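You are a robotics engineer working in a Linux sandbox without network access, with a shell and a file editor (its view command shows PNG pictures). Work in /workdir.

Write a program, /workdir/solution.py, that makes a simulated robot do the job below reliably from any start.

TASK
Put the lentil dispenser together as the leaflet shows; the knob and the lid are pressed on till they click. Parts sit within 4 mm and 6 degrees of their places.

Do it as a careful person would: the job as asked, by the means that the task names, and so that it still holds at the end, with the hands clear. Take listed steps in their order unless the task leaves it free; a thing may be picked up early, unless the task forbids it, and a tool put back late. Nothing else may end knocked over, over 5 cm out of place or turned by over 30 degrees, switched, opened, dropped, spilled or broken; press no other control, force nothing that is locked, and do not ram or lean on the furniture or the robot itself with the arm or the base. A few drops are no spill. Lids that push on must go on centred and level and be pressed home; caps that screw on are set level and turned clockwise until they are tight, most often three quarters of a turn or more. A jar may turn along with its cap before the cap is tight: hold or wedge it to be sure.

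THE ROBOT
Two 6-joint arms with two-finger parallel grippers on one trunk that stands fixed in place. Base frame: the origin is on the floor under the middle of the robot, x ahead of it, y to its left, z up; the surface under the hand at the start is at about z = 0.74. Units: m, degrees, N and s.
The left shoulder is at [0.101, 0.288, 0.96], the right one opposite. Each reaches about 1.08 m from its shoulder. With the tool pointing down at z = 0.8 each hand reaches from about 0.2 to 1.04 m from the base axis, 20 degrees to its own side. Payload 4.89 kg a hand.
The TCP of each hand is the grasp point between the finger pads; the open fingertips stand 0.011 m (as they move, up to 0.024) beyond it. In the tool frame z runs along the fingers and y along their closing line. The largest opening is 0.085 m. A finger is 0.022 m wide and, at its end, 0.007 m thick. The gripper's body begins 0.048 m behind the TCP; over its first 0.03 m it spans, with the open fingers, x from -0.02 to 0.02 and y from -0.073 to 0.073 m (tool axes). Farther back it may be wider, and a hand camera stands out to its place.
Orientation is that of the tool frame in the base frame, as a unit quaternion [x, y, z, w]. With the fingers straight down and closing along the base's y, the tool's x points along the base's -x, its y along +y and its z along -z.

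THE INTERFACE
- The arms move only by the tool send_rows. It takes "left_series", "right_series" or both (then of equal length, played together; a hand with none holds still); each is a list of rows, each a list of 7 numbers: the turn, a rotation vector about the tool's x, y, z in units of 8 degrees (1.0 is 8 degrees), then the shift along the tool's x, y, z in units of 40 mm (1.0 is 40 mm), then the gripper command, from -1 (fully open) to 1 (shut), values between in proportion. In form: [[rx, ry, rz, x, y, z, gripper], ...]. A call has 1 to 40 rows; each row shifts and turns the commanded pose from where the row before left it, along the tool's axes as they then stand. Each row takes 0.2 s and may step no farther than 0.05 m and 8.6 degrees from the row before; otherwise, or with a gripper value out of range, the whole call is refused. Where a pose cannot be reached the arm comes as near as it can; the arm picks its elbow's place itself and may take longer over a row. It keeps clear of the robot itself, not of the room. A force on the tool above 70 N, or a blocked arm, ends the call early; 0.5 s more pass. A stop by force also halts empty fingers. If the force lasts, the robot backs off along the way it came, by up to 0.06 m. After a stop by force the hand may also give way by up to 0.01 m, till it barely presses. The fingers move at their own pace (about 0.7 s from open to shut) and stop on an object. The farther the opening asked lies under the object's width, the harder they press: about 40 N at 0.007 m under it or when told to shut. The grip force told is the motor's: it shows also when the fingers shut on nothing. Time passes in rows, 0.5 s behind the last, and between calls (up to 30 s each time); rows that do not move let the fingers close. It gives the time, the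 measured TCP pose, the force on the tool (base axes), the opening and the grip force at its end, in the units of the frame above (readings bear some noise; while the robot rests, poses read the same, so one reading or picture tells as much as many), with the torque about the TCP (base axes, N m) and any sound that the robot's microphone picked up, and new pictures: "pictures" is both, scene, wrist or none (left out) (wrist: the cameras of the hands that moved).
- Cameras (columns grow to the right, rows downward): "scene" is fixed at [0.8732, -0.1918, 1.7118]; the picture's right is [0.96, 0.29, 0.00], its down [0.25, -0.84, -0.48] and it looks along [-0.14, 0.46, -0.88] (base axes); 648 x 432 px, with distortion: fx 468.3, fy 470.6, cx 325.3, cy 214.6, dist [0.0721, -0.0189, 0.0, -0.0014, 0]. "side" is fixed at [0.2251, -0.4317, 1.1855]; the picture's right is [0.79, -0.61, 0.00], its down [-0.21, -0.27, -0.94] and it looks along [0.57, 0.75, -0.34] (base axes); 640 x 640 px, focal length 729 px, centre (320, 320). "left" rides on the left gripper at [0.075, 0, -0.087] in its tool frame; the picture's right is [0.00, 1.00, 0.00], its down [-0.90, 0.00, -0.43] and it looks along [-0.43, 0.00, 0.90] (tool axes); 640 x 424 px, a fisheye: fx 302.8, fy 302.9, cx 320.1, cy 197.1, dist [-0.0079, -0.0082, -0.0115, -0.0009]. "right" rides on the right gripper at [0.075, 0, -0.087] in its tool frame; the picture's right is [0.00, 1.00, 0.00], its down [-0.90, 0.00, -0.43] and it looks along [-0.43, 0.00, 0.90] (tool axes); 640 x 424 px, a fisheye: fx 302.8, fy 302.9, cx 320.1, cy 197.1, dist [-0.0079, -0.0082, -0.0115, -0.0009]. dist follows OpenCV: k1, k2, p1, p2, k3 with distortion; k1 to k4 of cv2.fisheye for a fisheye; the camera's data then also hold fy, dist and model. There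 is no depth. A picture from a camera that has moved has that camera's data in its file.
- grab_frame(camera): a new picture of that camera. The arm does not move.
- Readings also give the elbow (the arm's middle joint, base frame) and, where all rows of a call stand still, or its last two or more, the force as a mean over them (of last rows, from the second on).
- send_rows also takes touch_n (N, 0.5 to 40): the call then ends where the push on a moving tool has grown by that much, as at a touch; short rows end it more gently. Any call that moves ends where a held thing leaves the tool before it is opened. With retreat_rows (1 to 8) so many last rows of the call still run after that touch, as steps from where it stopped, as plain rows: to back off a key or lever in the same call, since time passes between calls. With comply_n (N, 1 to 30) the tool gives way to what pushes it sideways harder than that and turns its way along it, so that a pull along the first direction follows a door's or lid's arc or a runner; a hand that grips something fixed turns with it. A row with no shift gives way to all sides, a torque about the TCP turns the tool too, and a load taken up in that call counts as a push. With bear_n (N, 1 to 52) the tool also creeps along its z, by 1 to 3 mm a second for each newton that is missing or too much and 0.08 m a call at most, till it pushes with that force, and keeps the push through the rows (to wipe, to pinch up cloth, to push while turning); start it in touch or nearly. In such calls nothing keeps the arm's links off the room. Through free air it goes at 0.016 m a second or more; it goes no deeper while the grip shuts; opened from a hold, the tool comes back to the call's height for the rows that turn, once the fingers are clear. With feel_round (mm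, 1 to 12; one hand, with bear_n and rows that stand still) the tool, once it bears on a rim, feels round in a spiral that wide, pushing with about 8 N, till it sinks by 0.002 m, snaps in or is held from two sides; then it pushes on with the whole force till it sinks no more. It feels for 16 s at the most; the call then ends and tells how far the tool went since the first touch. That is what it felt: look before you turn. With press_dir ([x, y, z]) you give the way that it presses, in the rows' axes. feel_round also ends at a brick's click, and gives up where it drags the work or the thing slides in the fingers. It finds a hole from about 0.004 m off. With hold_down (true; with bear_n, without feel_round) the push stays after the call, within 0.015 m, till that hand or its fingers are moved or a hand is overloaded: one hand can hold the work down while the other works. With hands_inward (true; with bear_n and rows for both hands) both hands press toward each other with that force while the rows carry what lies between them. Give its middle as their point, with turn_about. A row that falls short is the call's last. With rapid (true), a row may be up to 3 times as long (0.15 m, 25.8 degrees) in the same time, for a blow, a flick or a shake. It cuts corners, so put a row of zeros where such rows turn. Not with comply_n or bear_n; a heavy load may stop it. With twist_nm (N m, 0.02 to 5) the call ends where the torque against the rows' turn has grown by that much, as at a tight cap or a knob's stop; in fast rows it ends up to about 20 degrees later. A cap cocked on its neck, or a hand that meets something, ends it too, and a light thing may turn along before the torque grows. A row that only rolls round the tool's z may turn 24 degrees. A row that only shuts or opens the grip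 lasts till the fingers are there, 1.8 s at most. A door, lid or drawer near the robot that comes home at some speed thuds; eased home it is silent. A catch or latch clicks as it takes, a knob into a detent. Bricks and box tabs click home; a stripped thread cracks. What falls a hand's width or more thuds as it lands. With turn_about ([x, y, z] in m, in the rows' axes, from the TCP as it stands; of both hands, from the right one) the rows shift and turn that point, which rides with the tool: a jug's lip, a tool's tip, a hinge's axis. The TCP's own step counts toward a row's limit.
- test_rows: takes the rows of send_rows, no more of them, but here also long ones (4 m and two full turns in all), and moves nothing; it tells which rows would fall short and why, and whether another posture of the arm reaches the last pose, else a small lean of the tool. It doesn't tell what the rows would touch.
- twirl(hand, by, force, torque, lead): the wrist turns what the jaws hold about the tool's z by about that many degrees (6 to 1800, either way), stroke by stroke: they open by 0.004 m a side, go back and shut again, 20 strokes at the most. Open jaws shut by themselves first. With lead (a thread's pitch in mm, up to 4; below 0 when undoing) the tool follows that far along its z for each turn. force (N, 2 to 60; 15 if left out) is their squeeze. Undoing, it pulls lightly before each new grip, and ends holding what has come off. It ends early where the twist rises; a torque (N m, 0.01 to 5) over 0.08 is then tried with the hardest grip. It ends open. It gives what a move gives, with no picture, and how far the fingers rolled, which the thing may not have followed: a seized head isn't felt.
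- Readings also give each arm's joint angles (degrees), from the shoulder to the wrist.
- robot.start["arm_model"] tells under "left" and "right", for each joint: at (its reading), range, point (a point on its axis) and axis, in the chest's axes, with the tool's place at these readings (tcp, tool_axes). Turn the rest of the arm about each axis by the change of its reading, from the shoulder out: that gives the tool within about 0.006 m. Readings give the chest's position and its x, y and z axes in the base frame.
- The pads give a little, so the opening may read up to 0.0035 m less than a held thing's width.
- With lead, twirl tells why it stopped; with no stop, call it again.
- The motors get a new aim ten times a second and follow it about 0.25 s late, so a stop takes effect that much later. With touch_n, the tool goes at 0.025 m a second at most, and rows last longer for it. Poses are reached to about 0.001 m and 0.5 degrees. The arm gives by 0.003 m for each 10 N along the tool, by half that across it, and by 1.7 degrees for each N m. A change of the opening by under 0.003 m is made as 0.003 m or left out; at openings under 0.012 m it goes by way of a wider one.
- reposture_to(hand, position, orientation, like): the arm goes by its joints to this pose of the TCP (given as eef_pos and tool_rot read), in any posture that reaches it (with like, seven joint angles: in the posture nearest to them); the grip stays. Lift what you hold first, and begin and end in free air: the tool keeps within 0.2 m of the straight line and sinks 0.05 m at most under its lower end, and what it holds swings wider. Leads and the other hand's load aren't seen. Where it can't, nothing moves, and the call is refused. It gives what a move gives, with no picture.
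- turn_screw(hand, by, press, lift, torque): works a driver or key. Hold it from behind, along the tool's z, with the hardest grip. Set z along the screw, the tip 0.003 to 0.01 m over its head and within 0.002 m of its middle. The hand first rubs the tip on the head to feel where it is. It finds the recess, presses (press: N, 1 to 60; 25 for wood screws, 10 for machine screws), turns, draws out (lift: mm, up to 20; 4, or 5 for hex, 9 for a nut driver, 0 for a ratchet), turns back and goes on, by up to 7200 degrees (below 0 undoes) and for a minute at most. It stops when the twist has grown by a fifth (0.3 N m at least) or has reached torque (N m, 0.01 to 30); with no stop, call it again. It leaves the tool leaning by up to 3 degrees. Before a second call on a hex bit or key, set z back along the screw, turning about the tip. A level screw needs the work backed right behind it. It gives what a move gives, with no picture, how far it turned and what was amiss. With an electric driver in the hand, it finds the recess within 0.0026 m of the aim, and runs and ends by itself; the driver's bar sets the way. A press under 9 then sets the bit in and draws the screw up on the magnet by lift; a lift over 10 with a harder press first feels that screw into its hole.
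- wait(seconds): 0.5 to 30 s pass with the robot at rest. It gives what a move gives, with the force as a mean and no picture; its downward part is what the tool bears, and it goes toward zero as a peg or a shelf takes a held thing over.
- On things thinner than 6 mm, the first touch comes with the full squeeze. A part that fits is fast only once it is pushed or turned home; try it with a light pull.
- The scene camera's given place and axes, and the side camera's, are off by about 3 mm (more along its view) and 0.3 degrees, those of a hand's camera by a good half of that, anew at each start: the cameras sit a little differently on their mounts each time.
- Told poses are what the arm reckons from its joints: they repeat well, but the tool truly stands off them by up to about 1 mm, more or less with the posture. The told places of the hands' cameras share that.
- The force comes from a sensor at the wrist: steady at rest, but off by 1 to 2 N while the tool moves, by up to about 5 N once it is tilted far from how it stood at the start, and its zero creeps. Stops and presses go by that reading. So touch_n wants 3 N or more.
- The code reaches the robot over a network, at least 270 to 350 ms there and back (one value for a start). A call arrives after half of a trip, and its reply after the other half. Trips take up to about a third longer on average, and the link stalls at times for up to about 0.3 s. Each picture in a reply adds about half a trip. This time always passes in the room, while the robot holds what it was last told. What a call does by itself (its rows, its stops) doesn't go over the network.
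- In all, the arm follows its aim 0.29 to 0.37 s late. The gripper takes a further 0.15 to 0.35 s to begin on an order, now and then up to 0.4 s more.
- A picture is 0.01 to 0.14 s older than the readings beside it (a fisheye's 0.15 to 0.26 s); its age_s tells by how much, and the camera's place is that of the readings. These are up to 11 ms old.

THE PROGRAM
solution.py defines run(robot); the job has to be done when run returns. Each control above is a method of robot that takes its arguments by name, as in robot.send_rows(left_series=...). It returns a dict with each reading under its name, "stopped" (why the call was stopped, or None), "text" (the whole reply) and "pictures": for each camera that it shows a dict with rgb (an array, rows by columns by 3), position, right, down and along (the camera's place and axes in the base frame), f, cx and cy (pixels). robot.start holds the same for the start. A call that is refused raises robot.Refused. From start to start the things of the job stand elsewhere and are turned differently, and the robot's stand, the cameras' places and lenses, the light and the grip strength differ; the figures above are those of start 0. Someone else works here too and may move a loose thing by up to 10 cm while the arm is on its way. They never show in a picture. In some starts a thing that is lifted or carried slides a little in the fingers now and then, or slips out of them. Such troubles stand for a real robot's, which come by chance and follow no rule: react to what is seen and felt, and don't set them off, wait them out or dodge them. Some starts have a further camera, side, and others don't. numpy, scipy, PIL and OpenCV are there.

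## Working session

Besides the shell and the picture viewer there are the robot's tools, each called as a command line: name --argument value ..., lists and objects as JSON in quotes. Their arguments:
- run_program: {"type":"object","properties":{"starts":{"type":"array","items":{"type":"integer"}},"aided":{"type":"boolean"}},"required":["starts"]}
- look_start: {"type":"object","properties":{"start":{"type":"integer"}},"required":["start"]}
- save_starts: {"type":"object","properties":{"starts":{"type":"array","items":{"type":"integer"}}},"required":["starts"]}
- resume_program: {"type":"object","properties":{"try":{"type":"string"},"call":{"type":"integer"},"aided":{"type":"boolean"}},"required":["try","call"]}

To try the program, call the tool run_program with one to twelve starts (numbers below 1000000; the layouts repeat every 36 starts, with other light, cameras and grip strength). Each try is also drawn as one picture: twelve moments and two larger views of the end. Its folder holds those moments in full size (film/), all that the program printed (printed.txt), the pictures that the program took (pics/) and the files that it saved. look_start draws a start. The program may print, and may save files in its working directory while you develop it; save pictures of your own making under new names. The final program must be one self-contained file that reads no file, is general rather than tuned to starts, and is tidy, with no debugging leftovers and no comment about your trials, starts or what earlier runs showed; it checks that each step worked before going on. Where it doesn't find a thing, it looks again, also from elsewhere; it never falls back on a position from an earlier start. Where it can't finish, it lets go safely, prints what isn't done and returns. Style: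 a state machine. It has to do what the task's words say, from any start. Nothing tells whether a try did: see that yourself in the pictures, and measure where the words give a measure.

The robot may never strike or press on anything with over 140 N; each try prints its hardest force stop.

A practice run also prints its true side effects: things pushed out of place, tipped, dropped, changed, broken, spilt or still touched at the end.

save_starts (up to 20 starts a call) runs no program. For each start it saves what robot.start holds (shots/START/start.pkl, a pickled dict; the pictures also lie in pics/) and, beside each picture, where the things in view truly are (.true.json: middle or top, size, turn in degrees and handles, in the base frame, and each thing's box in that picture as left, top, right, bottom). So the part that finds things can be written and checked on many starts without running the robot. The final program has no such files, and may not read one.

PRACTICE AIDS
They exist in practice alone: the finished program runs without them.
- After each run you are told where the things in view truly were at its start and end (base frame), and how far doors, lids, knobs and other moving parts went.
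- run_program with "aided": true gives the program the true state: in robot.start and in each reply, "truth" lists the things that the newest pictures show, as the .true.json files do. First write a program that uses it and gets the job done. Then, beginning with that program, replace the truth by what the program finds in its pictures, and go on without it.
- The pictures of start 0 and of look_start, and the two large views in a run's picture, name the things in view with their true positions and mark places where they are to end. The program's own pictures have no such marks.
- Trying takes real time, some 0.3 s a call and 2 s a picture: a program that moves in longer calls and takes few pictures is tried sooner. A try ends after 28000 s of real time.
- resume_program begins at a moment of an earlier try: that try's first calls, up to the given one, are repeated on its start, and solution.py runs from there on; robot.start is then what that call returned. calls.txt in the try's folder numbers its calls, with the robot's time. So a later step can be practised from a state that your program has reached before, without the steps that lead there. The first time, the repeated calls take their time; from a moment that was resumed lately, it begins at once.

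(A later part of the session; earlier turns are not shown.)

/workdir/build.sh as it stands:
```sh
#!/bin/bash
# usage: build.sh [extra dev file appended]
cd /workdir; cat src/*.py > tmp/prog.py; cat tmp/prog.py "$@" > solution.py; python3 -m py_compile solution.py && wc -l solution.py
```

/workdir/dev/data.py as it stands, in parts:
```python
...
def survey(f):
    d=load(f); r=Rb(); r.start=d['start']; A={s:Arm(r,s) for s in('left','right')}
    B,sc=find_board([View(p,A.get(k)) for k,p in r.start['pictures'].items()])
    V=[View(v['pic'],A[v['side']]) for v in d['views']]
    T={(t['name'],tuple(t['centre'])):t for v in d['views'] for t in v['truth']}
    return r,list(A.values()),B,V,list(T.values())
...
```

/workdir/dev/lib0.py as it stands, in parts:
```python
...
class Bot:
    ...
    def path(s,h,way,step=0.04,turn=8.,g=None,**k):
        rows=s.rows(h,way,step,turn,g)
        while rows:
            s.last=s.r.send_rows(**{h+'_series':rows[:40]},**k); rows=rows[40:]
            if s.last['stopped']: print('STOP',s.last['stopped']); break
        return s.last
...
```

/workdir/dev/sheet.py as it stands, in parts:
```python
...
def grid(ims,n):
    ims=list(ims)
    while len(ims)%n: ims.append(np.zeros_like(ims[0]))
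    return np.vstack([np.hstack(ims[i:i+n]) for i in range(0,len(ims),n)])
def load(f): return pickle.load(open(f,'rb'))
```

```bash
cd /workdir && cat src/d_vision.py
```

```text
# ------------------------------------------------------------------ vision

TABLE_Z, BOARD_Z = 0.74, 0.756
BOARD_SIZE = np.array([0.30, 0.77])
CAMERA = pose((0.075, 0, -0.0875), turn(Y, -25.49)[:3, :3] @ turn(Z, 90)[:3, :3])     # in the tool frame


class View:
    """A picture with its camera's place and, for a hand camera, the hand as it then stood."""

    def __init__(self, picture, arm=None):
        self.picture, self.arm = picture, arm
        axes = np.array([picture['right'], picture['down'], picture['along']], float).T
        self.told = pose(picture['position'], Rotation.from_matrix(axes).as_matrix())
        self.image = cv2.GaussianBlur(picture['rgb'].astype(np.float32), (0, 0), 0.7)
        self.tool = self.told @ inverse(CAMERA)
        self.fingers = gripper_at(arm.gap)[2] if arm else None
        self.floor = 0.25 * float(np.percentile(self.image[::4, ::4], 75))      # contrast is judged above this


    @property
    def camera(self):
        return twisted(self.told, self.arm.mount) if self.arm else self.told

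    def pixels(self, q):
        """Where points given in the camera's frame show."""
        picture = self.picture
        k = picture.get('dist', np.zeros(5))
        off_axis = np.maximum(norm(q[..., :2]), 1e-9)
        t = np.arctan2(off_axis, q[..., 2])
        if picture.get('model') == 'fisheye':
            r = np.where(t < 1.08, t * (1 + t ** 2 * (k[0] + t ** 2 * (k[1] + t ** 2 * (k[2] + t ** 2 * k[3])))), 9)
        else:
            r = np.tan(np.minimum(t, 0.9))
            r = r * (1 + r ** 2 * (k[0] + r ** 2 * k[1]))
        focal = (picture['f'], picture.get('fy', picture['f']))
        return q[..., :2] * (r / off_axis)[..., None] * focal + (picture['cx'], picture['cy'])

    def project(self, points):
        return self.pixels(apply(inverse(self.camera), points))

    def framed(self, pixels, border=5):
        height, width = self.image.shape[:2]
        return ((pixels > border) & (pixels < (width - border, height - border))).all(-1)

    def sample(self, pixels, image=None):
        pixels = pixels.astype(np.float32)
        return cv2.remap(self.image if image is None else image, pixels[..., 0], pixels[..., 1], cv2.INTER_LINEAR)

    def rays(self, step):
        """The directions, in the frame of a hand's camera, of every step-th pixel."""
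        height, width = self.image.shape[:2]
        middle = (self.picture['cx'], self.picture['cy'])
        grid = np.stack(np.meshgrid(np.arange(step // 2, width, step), np.arange(step // 2, height, step)), -1) - middle
        angles = np.linspace(0, 1.07, 200)
        radii = self.pixels(np.c_[np.sin(angles), 0 * angles, np.cos(angles)])[:, 0] - middle[0]
        t = np.interp(norm(grid), radii, angles)[..., None]
        return np.concatenate([unit(grid) * np.sin(t), np.cos(t)], -1)

    @cached_property
    def open(self):
        """A mask that is zero where the hand's own fingers show."""
        if self.arm is None:
            return np.ones(self.image.shape[:2], np.float32)
        rays, eye = self.rays(4), twisted(CAMERA, self.arm.mount)
        covered = self.fingers.hides(eye[:3, 3], apply(eye, rays.reshape(-1, 3))).reshape(rays.shape[:2])
        mask = cv2.resize(np.float32(~covered), self.image.shape[1::-1], interpolation=cv2.INTER_NEAREST)
        return cv2.erode(mask, np.ones((15, 15), np.uint8))

    def plan(self, corner, size, cell, height):
        """The picture as seen from above on a level plane (rows along x), and where that is valid."""
        x, y = np.meshgrid(*(c + cell * np.arange(n) for c, n in zip(corner, size)), indexing='ij')
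        pixels = self.project(np.stack([x, y, np.full_like(x, height)], -1))
        return self.sample(pixels), self.sample(pixels, self.open) * self.framed(pixels)


def warmth(rgb):
    return (rgb[..., 0] - rgb[..., 2]) / (rgb[..., 0] + rgb[..., 2] + 12)


def find_board(views):
    """The board's pose, as the rectangle that is warmer in colour than what lies round it, and by how much."""
    corner, cell, size = np.array([0.3, -0.6]), 5 * MM, (200, 360)
    inner = np.round(BOARD_SIZE / cell).astype(int) // 2 * 2 + 1
    contrast, weight = 0, 1e-6
    for view in views:
        rgb, valid = view.plan(corner, size, cell, BOARD_Z)
        layers = np.dstack([warmth(rgb) * valid, valid])
        core, whole, wide = (cv2.boxFilter(layers, -1, tuple(inner[::-1] + extra), normalize=False,
                                           borderType=cv2.BORDER_CONSTANT) for extra in (-10, 0, 10))
        rim, surround = whole - core, wide - whole
        seen = np.minimum(rim[..., 1], surround[..., 1])
        contrast += seen * (rim[..., 0] / (rim[..., 1] + 1) - surround[..., 0] / (surround[..., 1] + 1))
        weight += seen
    score = contrast / (weight + 1000)
    best = np.unravel_index(score.argmax(), size)
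    return shift(*(corner + cell * np.array(best)), BOARD_Z), float(score[best])


@dataclass
class Trace:
    """Points on the edges of a shape that should show in a view, in the shape's frame."""
    view: View
    points: np.ndarray
    directions: np.ndarray
    inward: np.ndarray          # +1 or -1 on the outline, by the side that the shape is on; else 0
    trust: np.ndarray           # how surely an edge shows there
    share: float                # of all its edges that face the camera, how much is in sight


class Fit:
    """The pose of a shape, pulled onto the edges that some views show.

    slop is how far it may be off, along and about the axes of frame; others are the things that may hide it.
    """

    def __init__(self, shape, guess, slop, views, others=(), frame=None):
        self.shape, self.slop, self.views, self.others = shape, slop, views, others
        self.frame = pose(apply(guess, shape.mesh.centre)) if frame is None else frame
        self.local = inverse(self.frame) @ guess
        self.twist = np.zeros(6)
        self.retrace()

    @property
    def pose(self):
        return twisted(self.frame, self.twist) @ self.local

    def retrace(self):
        self.traces = [trace for trace in map(self.trace, self.views) if trace]

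    def trace(self, view):
        T, mesh, eye = self.pose, self.shape.mesh, view.camera[:3, 3]
        own_eye = apply(inverse(T), eye)
        pixel = norm(own_eye - mesh.centre) / view.picture['f']
        if not view.framed(view.project(apply(T, mesh.corners))).any():
            return None
        points, directions = mesh.contour(own_eye, max(3 * pixel, mesh.radius / 25))
        across = np.cross(unit(points - own_eye), directions)
        world = apply(T, points)
        shown = facing = norm(across) > 0.3
        shown = shown & view.framed(view.project(world), 8)
        covers = [(other.shape.mesh, other.pose) for other in self.others] + [(view.fingers, view.tool)]
        for cover, place in covers:
            to_cover, to_own = apply(place, cover.centre) - eye, apply(T, mesh.centre) - eye
            apart = np.radians(angle_between(to_cover, to_own))
            if apart < 1.2 * (cover.radius / norm(to_cover) + mesh.radius / norm(to_own)):
                shown[shown] = ~cover.hides(apply(inverse(place), eye), apply(inverse(place), world[shown]))
        if shown.sum() < 12:
            return None
        points, across = points[shown], unit(across[shown])
        sides = [mesh.depth(own_eye, points + side * 1.5 * pixel * across) < 9 for side in (1, -1)]
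        inward = sides[0].astype(int) - sides[1]
        trust = np.where(inward != 0, 1.0, (sides[0] & sides[1]) * (0.0 if self.shape.tone == 'dark' else 0.4))
        return Trace(view, points, directions[shown], inward, trust, shown.sum() / facing.sum())

    def measure(self, trace, radius):
        """How far off, in pixels, the nearest fitting edge lies at each point, and how plain it is.

        Also gives the points, and how many pixels each goes across its edge for a shift along x, y and z.
        """
        view, T = trace.view, self.pose
        points, along = apply(T, trace.points), trace.directions @ T[:3, :3].T
        across = unit(np.cross(points - view.camera[:3, 3], along))
        pixels, ahead, aside = view.project(np.stack([points, points + 1e-5 * along, points + 1e-5 * across]))
        tangent = unit(ahead - pixels)
        normal = tangent[:, ::-1] * (1, -1)
        gain = dot(aside - pixels, normal) / 1e-5
        normal *= np.sign(gain)[:, None]
        steps = 0.5 * np.arange(-int(2 * radius) - 3, int(2 * radius) + 4)
        comb = pixels[:, None] + steps[:, None] * normal[:, None]
        strands = [view.sample(comb + k * tangent[:, None]) for k in (-1.5, 0, 1.5)]
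        profile = sum(strands) / 3
        rise = (profile[:, 4:] - profile[:, :-4])
        level = profile[:, 2:-2].mean(2) + view.floor
        strength = norm(rise) / level
        lengthwise = norm(strands[2] - strands[0])[:, 2:-2] / level
        if self.shape.tone == 'dark':
            strength = strength * (rise.sum(2) * trace.inward[:, None] <= 0)
        before, here, after = strength[:, :-2], strength[:, 1:-1], strength[:, 2:]
        plain = np.clip((here - 0.8 * lengthwise[:, 1:-1]) / 0.16, 0, 1.5) * ((here >= before) & (here > after))
        at = np.arange(len(points)), (plain * np.exp(-1.2 * (steps[3:-3] / radius) ** 2)).argmax(1)
        peak = 0.5 * (before - after)[at] / np.minimum((before - 2 * here + after)[at], -1e-6)
        offset = steps[3:-3][at[1]] + 0.5 * np.clip(peak, -0.5, 0.5)
        return offset, np.minimum(plain[at], 1), points, across * np.abs(gain)[:, None]

    def equations(self, radius):
        """For each view, the weighted rows that tie the edges' offsets to this pose and to the camera's."""
        frame = twisted(self.frame, self.twist)
        for trace in self.traces:
            offset, plain, points, gain = self.measure(trace, radius)
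            weight = np.sqrt(plain * (0.15 + trace.trust)) / (1 + (offset / (0.3 * radius + 0.2)) ** 2)
            rows = [np.c_[gain @ F[:3, :3], np.cross(points - F[:3, 3], gain) @ F[:3, :3]]
                    for F in (frame, trace.view.camera)]
            yield trace.view.arm, rows[0] * weight[:, None], -rows[1] * weight[:, None], offset * weight

    def refine(self, radii=(5, 4, 3, 2.5, 2, 2, 1.5)):
        for count, radius in enumerate(radii):
            matrix, pull = np.diag(self.slop ** -2), -self.twist / self.slop ** 2
            for _, rows, _, offsets in self.equations(radius):
                matrix, pull = matrix + rows.T @ rows, pull + rows.T @ offsets
            self.twist = self.twist + np.linalg.solve(matrix, pull)
            if count == len(radii) // 2:
                self.retrace()
        return self

    def score(self):
        """The share of the edges in sight that the pictures bear out."""
        found, expected = 0.0, 6.0
        for trace in self.traces:
            offset, plain, _, _ = self.measure(trace, 2)
            found += trace.trust @ (plain * np.exp(-0.5 * (offset / 1.1) ** 4))
            expected += trace.trust.sum()
        return found / expected


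MOUNT_SLOP = spread(2, 2, 2, 0.2, 0.2, 0.2)


def calibrate(fits, arms, radii=(4, 3, 3, 2.5, 2, 2)):
    """Refines the fits together with the places of the hand cameras on their mounts."""
    for radius in radii:
        slop = np.concatenate([fit.slop for fit in fits] + [MOUNT_SLOP] * len(arms))
        state = np.concatenate([fit.twist for fit in fits] + [arm.mount for arm in arms])
        matrix, pull = np.diag(slop ** -2), -state / slop ** 2
        for k, fit in enumerate(fits):
            for arm, own, camera, offsets in fit.equations(radius):
                index = np.r_[6 * k + np.arange(6), 6 * (len(fits) + arms.index(arm)) + np.arange(6)]
                rows = np.c_[own, camera]
                matrix[np.ix_(index, index)] += rows.T @ rows
                pull[index] += rows.T @ offsets
        state = (state + np.linalg.solve(matrix, pull)).reshape(-1, 6)
        for fit, twist in zip(fits, state):
            fit.twist = twist
        for arm, twist in zip(arms, state[len(fits):]):
            arm.mount = twist


BINS = 8                        # directions of edges
TONES = ('dark', 'red', 'pale')


def features(view, board):
    """For each pixel: how plainly a level edge of each heading runs there, how well it has each tone, and 1."""
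    image = view.image
    gx, gy = (cv2.Sobel(image, -1, *order) / 4 for order in ((1, 0), (0, 1)))
    xx, yy, xy = dot(gx, gx), dot(gy, gy), dot(gx, gy)
    slant = 0.5 * np.arctan2(2 * xy, xx - yy)[..., None]
    strength = np.sqrt(np.hypot(2 * xy, xx - yy)) / (image.mean(2) + view.floor)
    rays = view.rays(1) @ view.camera[:3, :3].T
    tangent = np.cos(slant) * np.gradient(rays, axis=0) - np.sin(slant) * np.gradient(rays, axis=1)
    plane = np.cross(rays, tangent)
    course = np.arctan2(plane[..., 0], -plane[..., 1])
    plain = np.clip((strength - 0.05) / 0.2, 0, 1)
    layers = [cv2.dilate(np.float32(plain * np.cos(course - np.pi * k / BINS) ** 12), np.ones((3, 3), np.uint8))
              for k in range(BINS)]
    layers = [cv2.GaussianBlur(layer - 0.5 * sum(layers) / BINS, (0, 0), 1.0) for layer in layers]
    rgb, valid = view.plan(board[:2, 3] - BOARD_SIZE / 2, (30, 77), 0.01, BOARD_Z)
    wood = rgb[valid > 0] if (valid > 0).sum() > 50 else image.reshape(-1, 3)
    red, green, blue = np.moveaxis(image / np.median(wood[warmth(wood) >= np.median(warmth(wood))], axis=0), -1, 0)
    tones = ((0.5 - red) / 0.2, (red - 1.6 * green) / 0.12, (blue - 1.15) / 0.3)
    return np.float32(np.dstack([*layers, *np.clip(tones, 0, 1), 1 + 0 * red]) * view.open[..., None])


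class Chart:
    """What some views agree on, level by level above the table: the ground on which parts are searched for."""
    CELL, LEVEL = 2.5 * MM, 4 * MM

    def __init__(self, views, board):
        self.maps = [(view, features(view, board)) for view in views]
        self.corner, self.size = board[:2, 3] - (0.27, 0.6), (270, 500)
        self.levels = {}

    def level(self, index):
        if index not in self.levels:
            x, y = np.meshgrid(*(c + self.CELL * (5 * np.arange(n // 5) + 2) for c, n in zip(self.corner, self.size)),
                               indexing='ij')
            points = np.stack([x, y, np.full_like(x, TABLE_Z + self.LEVEL * index)], -1)
            total = 0
            for view, layers in self.maps:
                pixels, reach = view.project(points), norm(points - view.camera[:3, 3])
                inside = cv2.erode(np.float32(view.framed(pixels)), np.ones((3, 3), np.uint8))
                pixels, weight = (cv2.resize(np.float32(a), self.size[::-1]) for a in (pixels, inside * (0.3 / reach) ** 4))
                total = total + view.sample(pixels, layers) * weight[..., None]
            self.levels[index] = np.ascontiguousarray(np.moveaxis(total[..., :-1] / (total[..., -1:] + 0.25), -1, 0))
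        return self.levels[index]

    def marks(self, shape, T):
        """The marks that a shape in the pose T leaves on the chart: points, their layers and their weights."""
        mesh = shape.mesh
        eye = apply(inverse(T), apply(T, mesh.centre) + 2 * Z)
        points, directions = mesh.contour(eye, mesh.radius / 7)
        directions = directions @ T[:3, :3].T
        level = np.abs(directions[:, 2]) < 0.7
        if shape.tone == 'dark':
            across = unit(np.cross(points - eye, directions @ T[:3, :3])) * 4 * MM
            level &= np.maximum(mesh.depth(eye, points + across), mesh.depth(eye, points - across)) > 9
        points, courses = apply(T, points[level]), np.arctan2(directions[level, 1], directions[level, 0])
        spots = apply(T, mesh.centre) + mesh.radius * np.array(list(product(*[np.linspace(-0.8, 0.8, 8)] * 2, [0])))
        depth = mesh.depth(eye, apply(inverse(T), spots))
        top = apply(T, eye)
        spots = (top + (spots - top) * depth[:, None])[depth < 9]
        return points, courses, spots if shape.tone in TONES + ('clear',) else spots[:0]

    def search(self, shape, rest, height, region, lean=np.eye(4), count=3):
        """The best (score, pose) of a shape that rests so, turned any way and then leant, in a region (low, high)."""
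        points, courses, spots = self.marks(shape, rest)
        tone = BINS + TONES.index(shape.tone if shape.tone in TONES else 'pale')
        turns = rest @ shape.turns @ inverse(rest)
        period = 360 / sum(turns[:, 2, 2] > 0.999)
        step = np.degrees(4 * MM / norm(points[:, :2]).max())
        yaws = [0.0] if period < 20 else np.arange(0, period, period / np.ceil(period / step))
        margin = int(shape.mesh.radius / self.CELL) + 12
        low, high = (np.clip(((edge - self.corner) / self.CELL).astype(int), margin, np.array(self.size) - margin)
                     for edge in region)
        if (high <= low).any():
            return []
        best, poses = np.full(high - low, -1, np.float32), []
        which = np.zeros(high - low, int)
        for yaw in yaws:
            T = lean @ turn(Z, yaw)
            T = shift(z=height - apply(T @ rest, shape.mesh.corners)[:, 2].min()) @ T
            poses.append(T @ rest)
            layers = np.round((courses + np.radians(yaw)) / np.pi * BINS).astype(int) % BINS
            score = self.gather(apply(T, points), layers, low, high)
            if len(spots):
                score = score * (0.3 + 0.7 * self.gather(apply(T, spots), np.full(len(spots), tone), low, high))
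            which[score > best] = len(poses) - 1
            best = np.maximum(best, score)
        found = []
        for _ in range(count):
            i, j = np.unravel_index(best.argmax(), best.shape)
            found.append((float(best[i, j]), shift(*(self.corner + self.CELL * (low + (i, j)))) @ poses[which[i, j]]))
            best[max(0, i - 6):i + 7, max(0, j - 6):j + 7] = -1
        return found

    def gather(self, points, layers, low, high):
        total = np.zeros(high - low, np.float32)
        cells = np.round(points[:, :2] / self.CELL).astype(int)
        levels = np.round((points[:, 2] - TABLE_Z) / self.LEVEL).astype(int)
        for (i, j), level, layer in zip(cells, levels, layers):
            total += self.level(level)[layer, low[0] + i:high[0] + i, low[1] + j:high[1] + j]
        return total / len(points)
```

```bash
cd /workdir && cat dev/g1.py dev/data.py dev/caldims2.py dev/sheet.py tools_dump.py; ls runs shots/0 tmp; cat shots/0/pics/000_scene.true.json | head -60
```

```text
import pickle
def room_blocks(B):
    lean=np.degrees(np.arctan2(0.144,0.265))
    b=(block(600,1400,-756,-16,x=110)+block(300,770,-16,0)+block(100,2000,-756,1000,x=410)+block(2000,100,-756,1000,y=690)
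       +block(60,520,0,305,x=30).at(shift(0.168,0,-0.016)@turn(Y,lean))+block(300,900,0,90))
    return b.at(B)
def viewpoint(arm,target,dist,az,obstacles):
    for d,lean in sorted(product((0,20,-20,40,-40,60,-60,90,-90),(0,12,24,36)),key=lambda o:abs(o[0])+1.2*o[1]):
        T=tool_pose((0,0,0),az+d,lean)
        C=T@CAMERA
        T=moved(T,target-apply(C@turn(X,8),Z*dist))
        if arm.posture(T).slack[0]>0.005 and clearance(arm,T,OPEN,obstacles)>0.02: return T
def run(robot):
    L,R=Arm(robot,'left'),Arm(robot,'right')
    B,sc=find_board([View(p,dict(left=L,right=R).get(k)) for k,p in robot.start['pictures'].items()])
    obs=room_blocks(B)
    out=[];log=[]
    def go(arm,T):
        legs=route(arm,arm.aim,T,OPEN,obs)
        arm.follow([p for a,b,k in legs for p in glide(a,b,laps=k)]+[T])
        log.append((twist_between(T,arm.tool)*1000).round(1))
    for arm,views in ((R,((-.29,-30),(-.29,20),(-.29,75))),(L,((-.12,-75),(-.05,-10),(0.03,70),(.3,70),(.3,0),(.28,-70)))):
        for y,az in views:
            T=viewpoint(arm,apply(B,(0.02,y,0)),0.31,az,obs)
            go(arm,T)
            r=robot.grab_frame(camera=arm.side)
            out.append(dict(side=arm.side,pic=r['pictures'][arm.side],gap=arm.gap,truth=r['truth'],tool=arm.tool))
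        if arm is R: go(R,R.rest)
    pickle.dump(dict(views=out,start=robot.start,log=log),open('survey.pkl','wb'))
import sys,pickle,glob,time; sys.path[:0]=['/workdir/tmp','/workdir/dev']
from prog import *
from sheet import load,grid
NAMES={'dispenser foot':'foot','spill tray':'tray','catch cup':'cup','post':'post','bridge':'bridge','wheel housing':'housing','paddle wheel':'wheel','turning knob':'knob','canister':'canister','canister lid':'lid'}
class Rb: pass
def survey(f):
    d=load(f); r=Rb(); r.start=d['start']; A={s:Arm(r,s) for s in('left','right')}
    B,sc=find_board([View(p,A.get(k)) for k,p in r.start['pictures'].items()])
    V=[View(v['pic'],A[v['side']]) for v in d['views']]
    T={(t['name'],tuple(t['centre'])):t for v in d['views'] for t in v['truth']}
    return r,list(A.values()),B,V,list(T.values())
def draw(fit,view,px=300,g=.7):
    tr=fit.trace(view)
    if tr is None: return np.zeros((px,px,3),np.uint8)
    off,plain,P,_=fit.measure(tr,2); uv=view.project(P)
    lo=uv.min(0)-10;hi=uv.max(0)+10;s=px/(hi-lo).max()
    im=cv2.warpAffine(view.picture['rgb'],np.array([[s,0,-lo[0]*s],[0,s,-lo[1]*s]]),(px,px),flags=cv2.INTER_CUBIC)
    im=(255*(im/255.)**g).astype(np.uint8)[:,:,::-1].copy()
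    for u,o,p,t in zip((uv-lo)*s,off,plain,tr.trust):
        good=p*np.exp(-.5*(o/1.1)**4)>.5
        cv2.circle(im,(int(u[0]*8),int(u[1]*8)),9 if t>.5 else 5,(0,255,0) if good else (0,0,255) if t>0 else (255,128,0),-1,cv2.LINE_AA,3)
    return im
import sys; sys.path[:0]=['/workdir/dev']
from data import *
import types,json
from types import SimpleNamespace as NS
src=open('/workdir/dev/shapes_param.py').read()
def circle(r,z,count=32): return circles((r,z),count=count)[0]
def sharp(w,d,z): return rect(w,d,z,0.01)
exec(src[src.index('def make(name'):].replace('def make(','def make0('))
DIMS=dict(
 foot=dict(w=152,d=116,r=14,h=13.5,c=1.0,sx=58,so=22,sh=32,si=14.6,sb=10.8,sd=2.7,rl=60,rw=2.5,rh=3,ry=43.7),
 tray=dict(w=92,d=80,r=6,h=13,t=3,f=2.6,ro=28.5,ri=27.5,rb=26,rh=6.6,wb=91,db=78.6),
 cup=dict(rt=27,rb=23.4,h=42,t=2), post=dict(w=10,h=84,c=1.2),
 bridge=dict(l=140,aw=25.2,fw=63.3,fl=63.3,h=20,t=6,wi=48,wb=45.2,wc=1.5,sx=58,so=22,si=14.6,sb=10.8,sd=2.7),
 housing=dict(w=56,h=62,b=12,sp=44.6,spb=40,spc=2.5,hole=38,t=3,sw=8.8,sz=34.8,cw=14.7,cz=57,f=14),
 wheel=dict(z0=-38,z1=38,p0=-29.1,p1=16.6,R=20.8,t=2.3,hub=6.7,ra=4,rc=7.3,c0=23,c1=25.8,ch=1),
 knob=dict(r=13.4,h=20,c=1,hole=4.7),
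 canister=dict(w=76,r=10,h=76,t=2,b=11.2,fw=73,fr=8,fz=8,sw=67.5,sr=6,si=61,hole=48),
 lid=dict(w=77,r=9,z0=6,z1=10,c=1,pw=71,pb=67,pr=7,pc=2,hr=12,h=27),
 pads=dict(w=22,i=42.55,m=44.5,o=49.8,e=10.5,b=-27),
 board=dict(w=300,d=770,r=6,hx=-75,hy=165,hs=30,ho=20,hh=20,hi=14.6,hb=10.8,hd=2.7))
def make(n,D):
    p=NS(**D)
    if n=='pads': return Mesh([solid(*(rect(p.w,b-a,z,y=s*(a+b)/2) for z in (p.b,p.e))) for s in (1,-1) for a,b in ((p.i,p.m),(p.m+.001,p.o))])
    if n=='board': return Mesh([solid(rect(p.w,p.d,-16,p.r),rect(p.w,p.d,0,p.r))]+[solid(*(rect(w,w,z,x=p.hx,y=p.hy+s*p.hs) for w,z in ((p.ho,0),(p.ho,p.hh),(p.hi,p.hh),(p.hb,p.hh-p.hd),(p.hb,1)))) for s in (1,-1)])
    return make0(n,D)
FIX={'foot':'w d sh','tray':'w d h','cup':'h','post':'w h','bridge':'l fw h sb si sd','housing':'w h','wheel':'z0 z1','knob':'h','canister':'w h','lid':'w h','pads':'','board':'w d'}
shapes={n:NS(mesh=make(n,D),tone=SHAPES[n].tone if n in SHAPES else 'steel') for n,D in DIMS.items()}
def true_pose(t):
    n=NAMES.get(t['name'],'board'); c=np.array(t['centre'])
    if n=='board': return n,shift(c[0],c[1],BOARD_Z)@turn(Z,t['yaw']+90)
    if n=='wheel': return n,pose(c)@turn(Z,t['yaw']+90)@turn(Y,-90)@turn(Z,90)
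    if t['tilt'] or t['foot_top_z'][0]<.739: return n,None
    return n,shift(c[0],c[1],t['foot_top_z'][0])@turn(Z,t['yaw'])
def padview(views):
    v=views[0]; pic=dict(v.picture,rgb=np.median([w.picture['rgb'] for w in views],axis=0).astype(np.uint8),position=CAMERA[:3,3],right=CAMERA[:3,0],down=CAMERA[:3,1],along=CAMERA[:3,2])
    w=View(pic,v.arm); w.fingers=Mesh([solid(*squares((1,-900),(1,-899)))]); return w
def padfit(w):
    best=max((Fit(shapes['pads'],shift(*np.array(o)*MM),spread(2,2,2,.01,.01,.01),[w]).refine((4,3,2)) for o in product((-2,0,2),(-2,0,2),(0,))),key=lambda f:f.score())
    w.arm.mount=twist_between(CAMERA,inverse(best.pose)@CAMERA)
    return Fit(shapes['pads'],np.eye(4),spread(*[.02]*3,*[.005]*3),[w])
fits=[];arms=[]
def add(V,T,A):
    loc=[]
    for a in A:
        vs=[v for v in V if v.arm is a]
        if vs: f=padfit(padview(vs)); f.n='pads'; fits.append(f); arms.append(a)
    for t in T:
        if t['name'] not in NAMES and 'board' not in t['name']: continue
        n,P=true_pose(t)
        if P is None: continue
        f=Fit(shapes[n],P,spread(.3,.3,.3 if n=='wheel' else .05,.3 if n=='wheel' else .02,.02,.3),V); f.n=n; loc.append(f)
    for f in loc: f.others=[NS(shape=o.shape,pose=o.pose) for o in loc if o is not f]
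    fits.extend(loc)
for f in sorted(glob.glob('/workdir/runs/01[34]*/survey.pkl')):
    r,A,B,V,T=survey(f); add(V,T,A)
r=Rb(); r.start=load('/workdir/shots/9/start.pkl'); A=[Arm(r,'left'),Arm(r,'right')]; V=[];T={}
for f in glob.glob('/workdir/runs/004_start9/*.pkl')+glob.glob('/workdir/runs/005_start9/housing_?.pkl'):
    d=load(f); n=f.split('/')[-1]; side=1 if '004' in f and n.split('_')[0] in('housing','wheel','knob','can','lid') else 0
    V.append(View(d['pic'],A[side])); T.update({(t['name'],tuple(t['centre'])):t for t in d['truth']})
add(V,T.values(),A)
for s in range(36):
    if s in (0,15,17,26,9): continue
    r=Rb(); r.start=load(f'/workdir/shots/{s}/start.pkl')
    for side in('left','right'):
        a=Arm(r,side); add([View(r.start['pictures'][side],a)],[],[a])
views=list({id(v):v for f in fits if f.n!='pads' for v in f.views}.values())
for v in views: v.told0=v.told; v.nu=np.zeros(6)
dims={n:dict(D) for n,D in DIMS.items()}
for it,R in enumerate([6,5,4,3,3,3,2.5,2.5,2,2,2,1.5,1.5]):
    idx={};N=0
    def blk(k,n):
        global N; idx[k]=np.arange(N,N+n);N+=n
    free={n:[k for k in dims[n] if k not in FIX[n].split()] if it>=2 else [] for n in dims}
    for o in fits+arms+views: blk(id(o),6)
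    for n in dims: blk(n,len(free[n]))
    H=np.zeros((N,N));b=np.zeros(N)
    def prior(k,val,sig): H[idx[k],idx[k]]+=1/sig**2; b[idx[k]]-=val/sig**2
    for a in arms: prior(id(a),a.mount,spread(1.3,1.3,2.2,.2,.2,.2))
    for v in views: prior(id(v),v.nu,spread(.5,.5,.5,.06,.06,.06))
    ms={}
    for n in dims:
        prior(n,np.array([dims[n][k]-DIMS[n][k] for k in free[n]]),np.full(len(free[n]),1.))
        shapes[n].mesh=make(n,dims[n]); ms[n]=[make(n,{**dims[n],k:dims[n][k]+.001}) for k in free[n]]
    for f in fits:
        prior(id(f),f.twist,f.slop); f.retrace(); E=f.shape.mesh.edges; Ld=E[:,1]-E[:,0]
        for tr,(arm,own,cam,off) in zip(f.traces,f.equations(R)):
            t=np.clip(dot(tr.points[:,None]-E[:,0],Ld)/dot(Ld,Ld),0,1); k=norm(E[:,0]+t[...,None]*Ld-tr.points[:,None]).argmin(1); t=t[np.arange(len(k)),k][:,None]
            g=own[:,:3]@twisted(f.frame,f.twist)[:3,:3].T@f.pose[:3,:3]
            D=[dot(g,(m.edges[k,0]-E[k,0])*(1-t)+(m.edges[k,1]-E[k,1])*t)/.001 if len(m.edges)==len(E) else 0*off for m in ms[f.n]]
            cols=[own,cam]+([cam] if f.n!='pads' else [])+([np.array(D).T] if D else [])
            ix=np.r_[idx[id(f)],idx[id(arm)],idx[id(tr.view)] if f.n!='pads' else [],idx[f.n]].astype(int); M=np.hstack(cols)
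            H[np.ix_(ix,ix)]+=M.T@M; b[ix]+=M.T@off
    d=np.linalg.solve(H,b)
    for f in fits: f.twist=f.twist+d[idx[id(f)]]
    for a in arms: a.mount=a.mount+d[idx[id(a)]]
    for v in views: v.nu=v.nu+d[idx[id(v)]]; v.told=twisted(v.told0,v.nu)
    for n in dims:
        for j,k in enumerate(free[n]): dims[n][k]+=d[idx[n]][j]
sd=np.sqrt(np.diag(np.linalg.inv(H)))
for n in dims:
    sc=[f.score() for f in fits if f.n==n]; tw=np.array([f.twist for f in fits if f.n==n])
    print(n,np.percentile(sc,[0,50,100]).round(2),' '.join(f'{k}={dims[n][k]:.1f}'+('?' if sd[idx[n]][j]>.3 else '') for j,k in enumerate(free[n])),(tw[:,:3].mean(0)*1e3).round(2))
M=np.array([np.r_[a.mount[:3]*1e3,np.degrees(a.mount[3:])] for a in arms]); print(M[:26].round(2)[[0,1,2,3,4,5,24,25]],M.mean(0).round(2),M[:26].std(0).round(2),M.std(0).round(2))
NU=np.array([np.r_[v.nu[:3]*1e3,np.degrees(v.nu[3:])] for v in views]); print(NU.std(0).round(2)); print(NU[:108].reshape(12,9,6).mean(0).round(2))
ims=[]
for n in dims:
    c=sorted([(len(t.points)/norm(t.view.camera[:3,3]-f.pose[:3,3]),id(t),f,t) for f in fits if f.n==n for t in f.traces],reverse=True)
    ims+=[draw(c[k][2],c[k][3].view,320) for k in (0,2)]
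cv2.imwrite('/workdir/tmp/a.png',grid(ims,6))
import sys; sys.path.insert(0,'/workdir/dev')
from cam import *; import pickle
def crop(pic,c,half,px=480,gamma=0.8):
    p=np.array(pic['position']); a=np.array(c)-p; a/=np.linalg.norm(a)
    u=np.array(pic['right'])-a*(a@pic['right']); u/=np.linalg.norm(u); v=np.cross(a,u)
    u,v=-u,-v
    im=rectify(pic,np.array(c)-u*half-v*half,u,v,px,px,2*half/px)
    return (255*(im/255.)**gamma).astype(np.uint8)[:,:,::-1].copy()
def grid(ims,n):
    ims=list(ims)
    while len(ims)%n: ims.append(np.zeros_like(ims[0]))
    return np.vstack([np.hstack(ims[i:i+n]) for i in range(0,len(ims),n)])
def load(f): return pickle.load(open(f,'rb'))
import json,pickle,glob,sys
import numpy as np
def truth(s):
    T={}
    for f in glob.glob(f'shots/{s}/pics/*.true.json'):
        for t in json.load(open(f))['things']:
            T[(t['name'],tuple(t['centre']))]=t
    return [t for k,t in sorted(T.items())]
if __name__=='__main__':
  names=set()
  for s in range(36):
    T=truth(s)
    px=[t for t in T if t['name']=='post'][0]['centre']
    out=f'{s:2d} px{px[0]:.3f},{px[1]:.3f} '
    for n,a in [('dispenser foot','F'),('spill tray','T'),('catch cup','C'),('bridge','B'),('wheel housing','H'),('paddle wheel','W'),('turning knob','K'),('canister','Cn'),('canister lid','L')]:
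        t=[t for t in T if t['name']==n]
        if not t: out+=f'{a} none|'; continue
        t=t[0]
        out+=f"{a} {(t['centre'][0]-px[0]-0.075)*1000:4.0f},{(t['centre'][1]-px[1]+0.135)*1000:4.0f} {t['yaw']:4.0f}"+(f" t{t['tilt']}z{t['centre'][2]}" if t['tilt'] and a!='W' else '')+'|'
    print(out)
    names|={t['name'] for t in T}
  print(names)
runs:
003_start26
004_start9
005_start9
006_start24
007_start24
008_start24
009_start24
010_start24
011_start12
012_start0
012_start15
012_start17
012_start26
013_start0
013_start15
013_start17
013_start26
014_start40
014_start44
014_start48
014_start56
014_start57
014_start60
014_start65
014_start71

shots/0:
pics
start.pkl

tmp:
a.png
b.png
c.png
leaf0.png
leaf1.png
leaf2.png
m.py
prog.py
scenes0.png
scenes1.png
scenes2.png
scenes3.png
t1.py
t2.py
t3.py
t4.py
{"time_s": 0.0, "things": [{"name": "dispenser foot", "centre": [0.718, 0.304, 0.772], "size": [0.152, 0.116, 0.032], "yaw": 87.0, "tilt": 0, "foot_top_z": [0.756, 0.788], "box": [287, 184, 353, 253]}, {"name": "spill tray", "centre": [0.839, 0.48, 0.762], "size": [0.092, 0.08, 0.013], "yaw": -90.0, "tilt": 0, "foot_top_z": [0.756, 0.769], "box": [369, 150, 408, 189]}, {"name": "catch cup", "centre": [0.939, 0.582, 0.77], "size": [0.053, 0.054, 0.042], "yaw": 113.0, "tilt": 35, "foot_top_z": [0.732, 0.808], "box": [425, 131, 451, 157]}, {"name": "post", "centre": [0.699, 0.455, 0.798], "size": [0.01, 0.01, 0.084], "yaw": -90.0, "tilt": 0, "foot_top_z": [0.756, 0.84], "box": [328, 143, 334, 164]}, {"name": "post", "centre": [0.699, 0.515, 0.798], "size": [0.01, 0.01, 0.084], "yaw": -90.0, "tilt": 0, "foot_top_z": [0.756, 0.84], "box": [335, 123, 341, 145]}, {"name": "bridge", "centre": [0.855, 0.714, 0.759], "size": [0.14, 0.063, 0.02], "yaw": -13.0, "tilt": 8, "foot_top_z":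 [0.74, 0.779], "box": [388, 88, 441, 114]}, {"name": "wheel housing", "centre": [0.894, 0.176, 0.787], "size": [0.056, 0.056, 0.062], "yaw": 110.0, "tilt": 0, "foot_top_z": [0.756, 0.818], "box": [368, 266, 400, 302]}, {"name": "paddle wheel", "centre": [0.713, 0.185, 0.775], "size": [0.042, 0.038, 0.076], "yaw": -90.0, "tilt": 90, "foot_top_z": [0.756, 0.794], "box": [285, 250, 320, 273]}, {"name": "canister", "centre": [0.898, 0.011, 0.794], "size": [0.076, 0.076, 0.076], "yaw": 58.0, "tilt": 0, "foot_top_z": [0.756, 0.832], "box": [339, 332, 395, 395]}, {"name": "turning knob", "centre": [0.648, 0.092, 0.766], "size": [0.028, 0.028, 0.02], "yaw": -94.0, "tilt": 0, "foot_top_z": [0.756, 0.776], "box": [252, 286, 267, 301]}, {"name": "canister lid", "centre": [0.745, -0.038, 0.769], "size": [0.077, 0.077, 0.027], "yaw": 175.0, "tilt": 0, "foot_top_z": [0.756, 0.783], "box": [257, 344, 307, 396]}, {"name": "checked napkin", "centre": [0.82, -0.192, 0.761], "corners": [[0.855, -0.293, 0.741], [0.945, -0.241, 0.743], [0.74, -0.122, 0.744], [0.717, -0.17, 0.742]], "top_z": 0.801, "own_corners": [[0.827, -0.147, 0.741], [0.717, -0.17, 0.742], [0.845, -0.2, 0.78], [0.909, -0.246, 0.741]], "lies_open": 0.27, "box": [251, 415, 303, 433]}, {"name": "dispenser board", "centre": [0.774, 0.32, 0.758], "size": [0.77, 0.3, 0.036], "yaw": -90.0, "tilt": 0, "foot_top_z": [0.74, 0.776], "box": [221, 87, 439, 414]}]}
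```

View /workdir/start0/pics/000_scene.png

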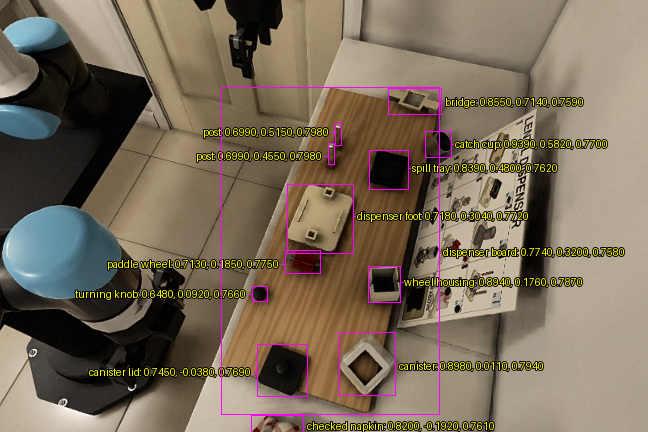

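View /workdir/tmp/leaf2.png

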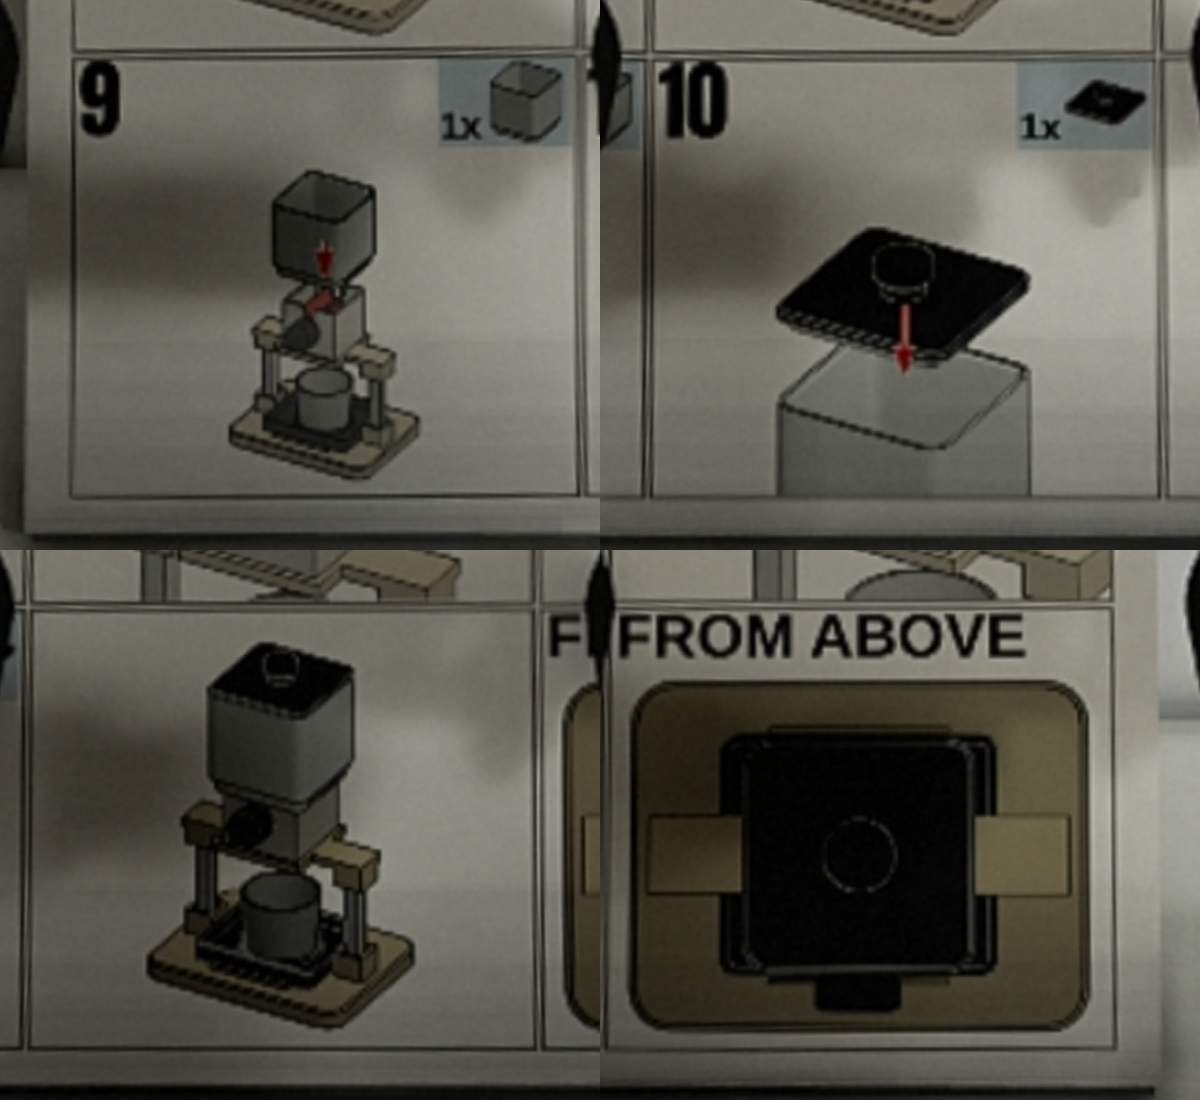

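```bash
cd /workdir && python3 tools_dump.py
```

```text
 0 px0.699,0.455 F  -56, -16   87|T   65, 160  -90|C  165, 262  113 t35z0.77|B   81, 394  -13 t8z0.759|H  120,-144  110|W  -61,-135  -90|K -126,-228  -94|Cn  124,-309   58|L  -29,-358  175|
 1 px0.699,0.455 F  -55,   1  113|T   65, 160  -90|C  -95, 354  118|B  106, 335  159|H  112,-150  103|W  -61,-135  -90|K  148,-287  110|Cn   64,-331   91|L  -72,-358   10|
 2 px0.749,0.455 F   -0,   0  -90|T   69, 141  -18|C  -92, 359  158|B  108, 371 -175 t8z0.759|H   58,-144   61|W  -61,-135  -90|K   92,-271  175|Cn  -83,-302  -96|L   53,-372  -46|
 3 px0.699,0.455 F  -28,  16  -80|T   65, 160  -90|C  -58, 343 -179|B   64, 367  -46 t8z0.759|H   52,-148   68|W  -61,-135  -90|K  -97,-241 -119|Cn   59,-375   -3|L   71,-262  -88|
 4 px0.749,0.455 F  -43,  20    5|T   65, 160  -90|C  166, 264    7 t34z0.77|B   -5, 355   88 t8z0.759|H   37,-155  -15|W  -61,-135  -90|K  -60,-245   74|Cn   52,-333 -137|L  -74,-335   61|
 5 px0.699,0.455 F  -69, -19   97|T    8, 147  169|C  -29, 350  -54|B  126, 333   72|H  108,-139  105|W  -61,-135  -90|K   63,-358  -78|Cn  -58,-209   -5|L -108,-368 -139|
 6 px0.749,0.455 F   -0,   0  -90|T   -8, 150 -103|C   13, 298  -49|B  160, 304  -23 t8z0.759|H   90,-131   81|W  -61,-135  -90|K    2,-217  147|Cn   97,-269 -161|L  -22,-342  149|
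 7 px0.699,0.455 F    0,   0  -90|T   65, 160  -90|C  -42, 351   68|B  100, 350 -114 t8z0.759|H  119,-114   21|W  -61,-135  -90|K -130,-235  168|Cn   67,-348 -161|L  -65,-345   -7|
 8 px0.799,0.455 F   -0,   0  -90|T   65, 160  -90|C  -38, 349  157|B  102, 382  -90 t8z0.759|H -124, -18  -92|W  -61,-135  -90|K   19,-351  -77|Cn  -23,-232  -59|L  -66,-379    0|
 9 px0.699,0.455 F    0,   0  -90|T  -10, 144  178|C    0, 380  124|B  144, 322  138 t8z0.759|H   75,-135  -90|W  -61,-135  -90|K  -99,-237  -84|Cn   55,-269    2|L  -93,-351  -90|
10 px0.699,0.455 F   65,  11  164|T   54, 155 -100|C  -60, 375   13|B   49, 328  -63|H   47,-109  -99|W  -61,-135  -90|K  -18,-227 -120|Cn  103,-337  124|L  -16,-347   28|
11 px0.699,0.455 F   70,  28  174|T    6, 158    6|C  -24, 255  -75|B   87, 382   36 t8z0.759|H   75,-135  -90|W  -61,-135  -90|K    3,-233 -116|Cn   54,-325 -134|L  -92,-230   41|
12 px0.695,0.454 F   73,  42    0|T   65, 160  -90|C  -40, 315  148|B  123, 340   34 t8z0.759|H -132, -52  -71|W  -61,-135  -90|K   56,-249  147|Cn   66,-340  -53|L  -62,-346  -89|
13 px0.697,0.445 F   31,  24  178|T   65, 161  -90|C  -17, 373   20|B   79, 266 -173|H -122, -43   97|W  -60,-135  -90|K   87,-203   23|Cn   63,-322   90|L  -77,-376  155|
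14 px0.699,0.455 F    0,   0  -90|T   92, 152   25|C -106, 267  -86|B  104, 371   91 t8z0.759|H   41,-166    8|W  -61,-135  -90|K  -34,-382  147|Cn   89,-316   59|L -128,-317   95|
15 px0.699,0.455 F   11,  26   -3|T   65, 160  -90|C  -44, 328  -40|B  119, 381 -156 t8z0.759|H  206,-340 -161 t90z0.768|W  -61,-135  -90|K  113,-242   88|Cn   27,-249   95|L  -78,-290  -73|
16 px0.697,0.421 F   46,  -9  -19|T   19, 158  108|C  -38, 332  -30|B   91, 330   86|H -120, -33 -176|W  -60,-135  -90|K -128,-207   91|Cn   98,-312  -66|L  -78,-284 -178|
17 px0.749,0.455 F   26,  21    2|T   65, 160  -90|C  -70, 306  150|B   92, 335  -13|H   39,-166 -144|W  -61,-135  -90|K -105,-446   39 t180z0.75|Cn  117,-299  -10|L   -8,-341  -80|
18 px0.699,0.455 F    8,  17 -157|T   65, 160  -90|C  -56, 291  -49|B  103, 324   52|H   44,-130   82|W  -61,-135  -90|K    1,-247   88|Cn   88,-299  123|L -104,-301   22|
19 px0.699,0.455 F  -61,  12 -175|T   44, 157  -60|C  -60, 294  100|B   80, 362 -116 t8z0.759|H   75,-135  -90|W  -61,-135  -90|K  -44,-216 -135|Cn -102,-350  162|L   24,-349   78|
20 px0.699,0.455 F   41, -13   12|T   19, 151   84|C  -79, 355  135|B   27, 300   68|H   75,-135  -90|W  -61,-135  -90|K  -45,-414  -17|Cn   53,-252    6|L  -99,-246  -17|
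21 px0.698,0.543 F    1,   1  -90|T   65, 161  -90|C  -89, 278  -36|B   30, 343   86 t8z0.759|H   48,-129  138|W  -59,-135  -90|K -110,-292   14|Cn   93,-282   85|L  -76,-369   87|
22 px0.699,0.455 F  -12, -24   -4|T   78, 135   28|C -102, 309 -120|B   86, 325 -128|H   75,-193   34|W  -61,-135  -90|K  -24,-204  -55|Cn   61,-327  117|L  -66,-373 -137|
23 px0.699,0.455 F   27,   7  119|T   65, 160  -90|C  -70, 265  -90|B   51, 362  -25|H   91,-154   57|W  -61,-135  -90|K  -36,-209  -78|Cn   73,-342 -148|L  -85,-293  163|
24 px0.699,0.455 F  -74,  -1  124|T   76, 117  100|C  -11, 280   19|B  102, 335 -118|H   97,-172  -43|W  -61,-135  -90|K  -85,-408 -162|Cn  131,-320 -112|L  -21,-310   56|
25 px0.744,0.447 F   55,  21 -174|T   65, 159  -90|C  -95, 277   93|B   17, 374 -170|H   75,-136  -90|W  -61,-135  -90|K  -69,-243   89|Cn   59,-273  100|L -119,-367   51|
26 px0.699,0.455 F    0,   0  -90|T   65, 160  -90|C  -17, 369 -109|B   39, 273 -178|H -113, -14 -173|W  -61,-135  -90|K  -28,-231 -160|Cn  128,-315  -93|L -102,-394  -89 t25z0.766|
27 px0.699,0.455 F    0,   0  -90|T  103, 152 -104|C  -84, 352  167|B   14, 355  103 t8z0.759|H  117,-125   12|W  -61,-135  -90|K  -93,-205   46|Cn   81,-342  167|L -108,-377  -65|
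28 px0.749,0.505 F   47,  13 -104|T   65, 160  -90|C  -62, 353 -120|B   85, 326  158|H   44,-150  120|W  -61,-135  -90|K  107,-320  108|Cn -112,-233  156|L   10,-363  -24|
29 px0.699,0.455 F  -80,  35  -98|T   55, 127    1|C  -85, 302 -100|B   33, 355   89 t8z0.759|H   23,-194   89|W  -61,-135  -90|K  133,-243  -74|Cn -111,-375   29|L   43,-369  110|
30 px0.699,0.455 F   20,  30 -173|T   65, 160  -90|C  -25, 297   79|B   65, 300  -90|H  113,-103   70|W  -61,-135  -90|K  -31,-231 -118|Cn   75,-245  -90|L   30,-337  176|
31 px0.699,0.505 F  -54,   7 -154|T   65, 160  -90|C   77, 342   54|B  -79, 350  177|H   49,-148  134|W  -61,-135  -90|K  -70,-246 -165|Cn  103,-315   67|L  -73,-358   66|
32 px0.699,0.455 F   60,   4  144|T   65, 160  -90|C   -8, 325  -74|B  151, 339 -150 t8z0.759|H -122,  34  137|W  -61,-135  -90|K  -25,-233  -63|Cn   57,-323   41|L -100,-323  157|
33 px0.699,0.455 F  -32,  27 -167|T   65, 160  -90|C -101, 339    3|B   55, 329 -161|H   89,-193  153|W  -61,-135  -90|K   65,-331 -175|Cn  -77,-378 -100|L  -69,-242  111|
34 px0.699,0.455 F   41,  12    0|T   65, 147 -150|C -123, 341 -168|B   33, 338   59|H  120,-139   79|W  -61,-135  -90|K  -71,-239  152|Cn   57,-309  -25|L -111,-378   49|
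35 px0.798,0.466 F  -50,  -4   94|T   86,  57 -174|C -105, 264  -27|B  125, 363  138|H   37,-124 -179|W  -60,-135  -90|K  -92,-227   30|Cn -108,-361  109|L   66,-362  140|
{'door lever', 'bridge', 'paddle wheel', 'turning knob', 'catch cup', 'dispenser board', 'door', 'checked napkin', 'wheel housing', 'canister', 'post', 'spill tray', 'canister lid', 'dispenser foot'}
```

```bash
cd /workdir
./build.sh >/dev/null; cat > tmp/t5.py <<'E'
import sys; sys.path[:0]=['/workdir/dev']
from data import *
ims=[]
for f in sorted(glob.glob('/workdir/runs/01[34]*/survey.pkl'))[::2]:
    d=load(f)
    for k in (1,4):
        im=d['views'][k]['pic']['rgb']
        c=im[45:185,150:490]
        ims.append(cv2.resize((255*(c/255.)**.6).astype(np.uint8)[:,:,::-1],None,fx=1.6,fy=1.6,interpolation=cv2.INTER_CUBIC))
cv2.imwrite('/workdir/tmp/a.png',grid(ims,3))
E
python3 tmp/t5.py
```

```text
(no output)
```

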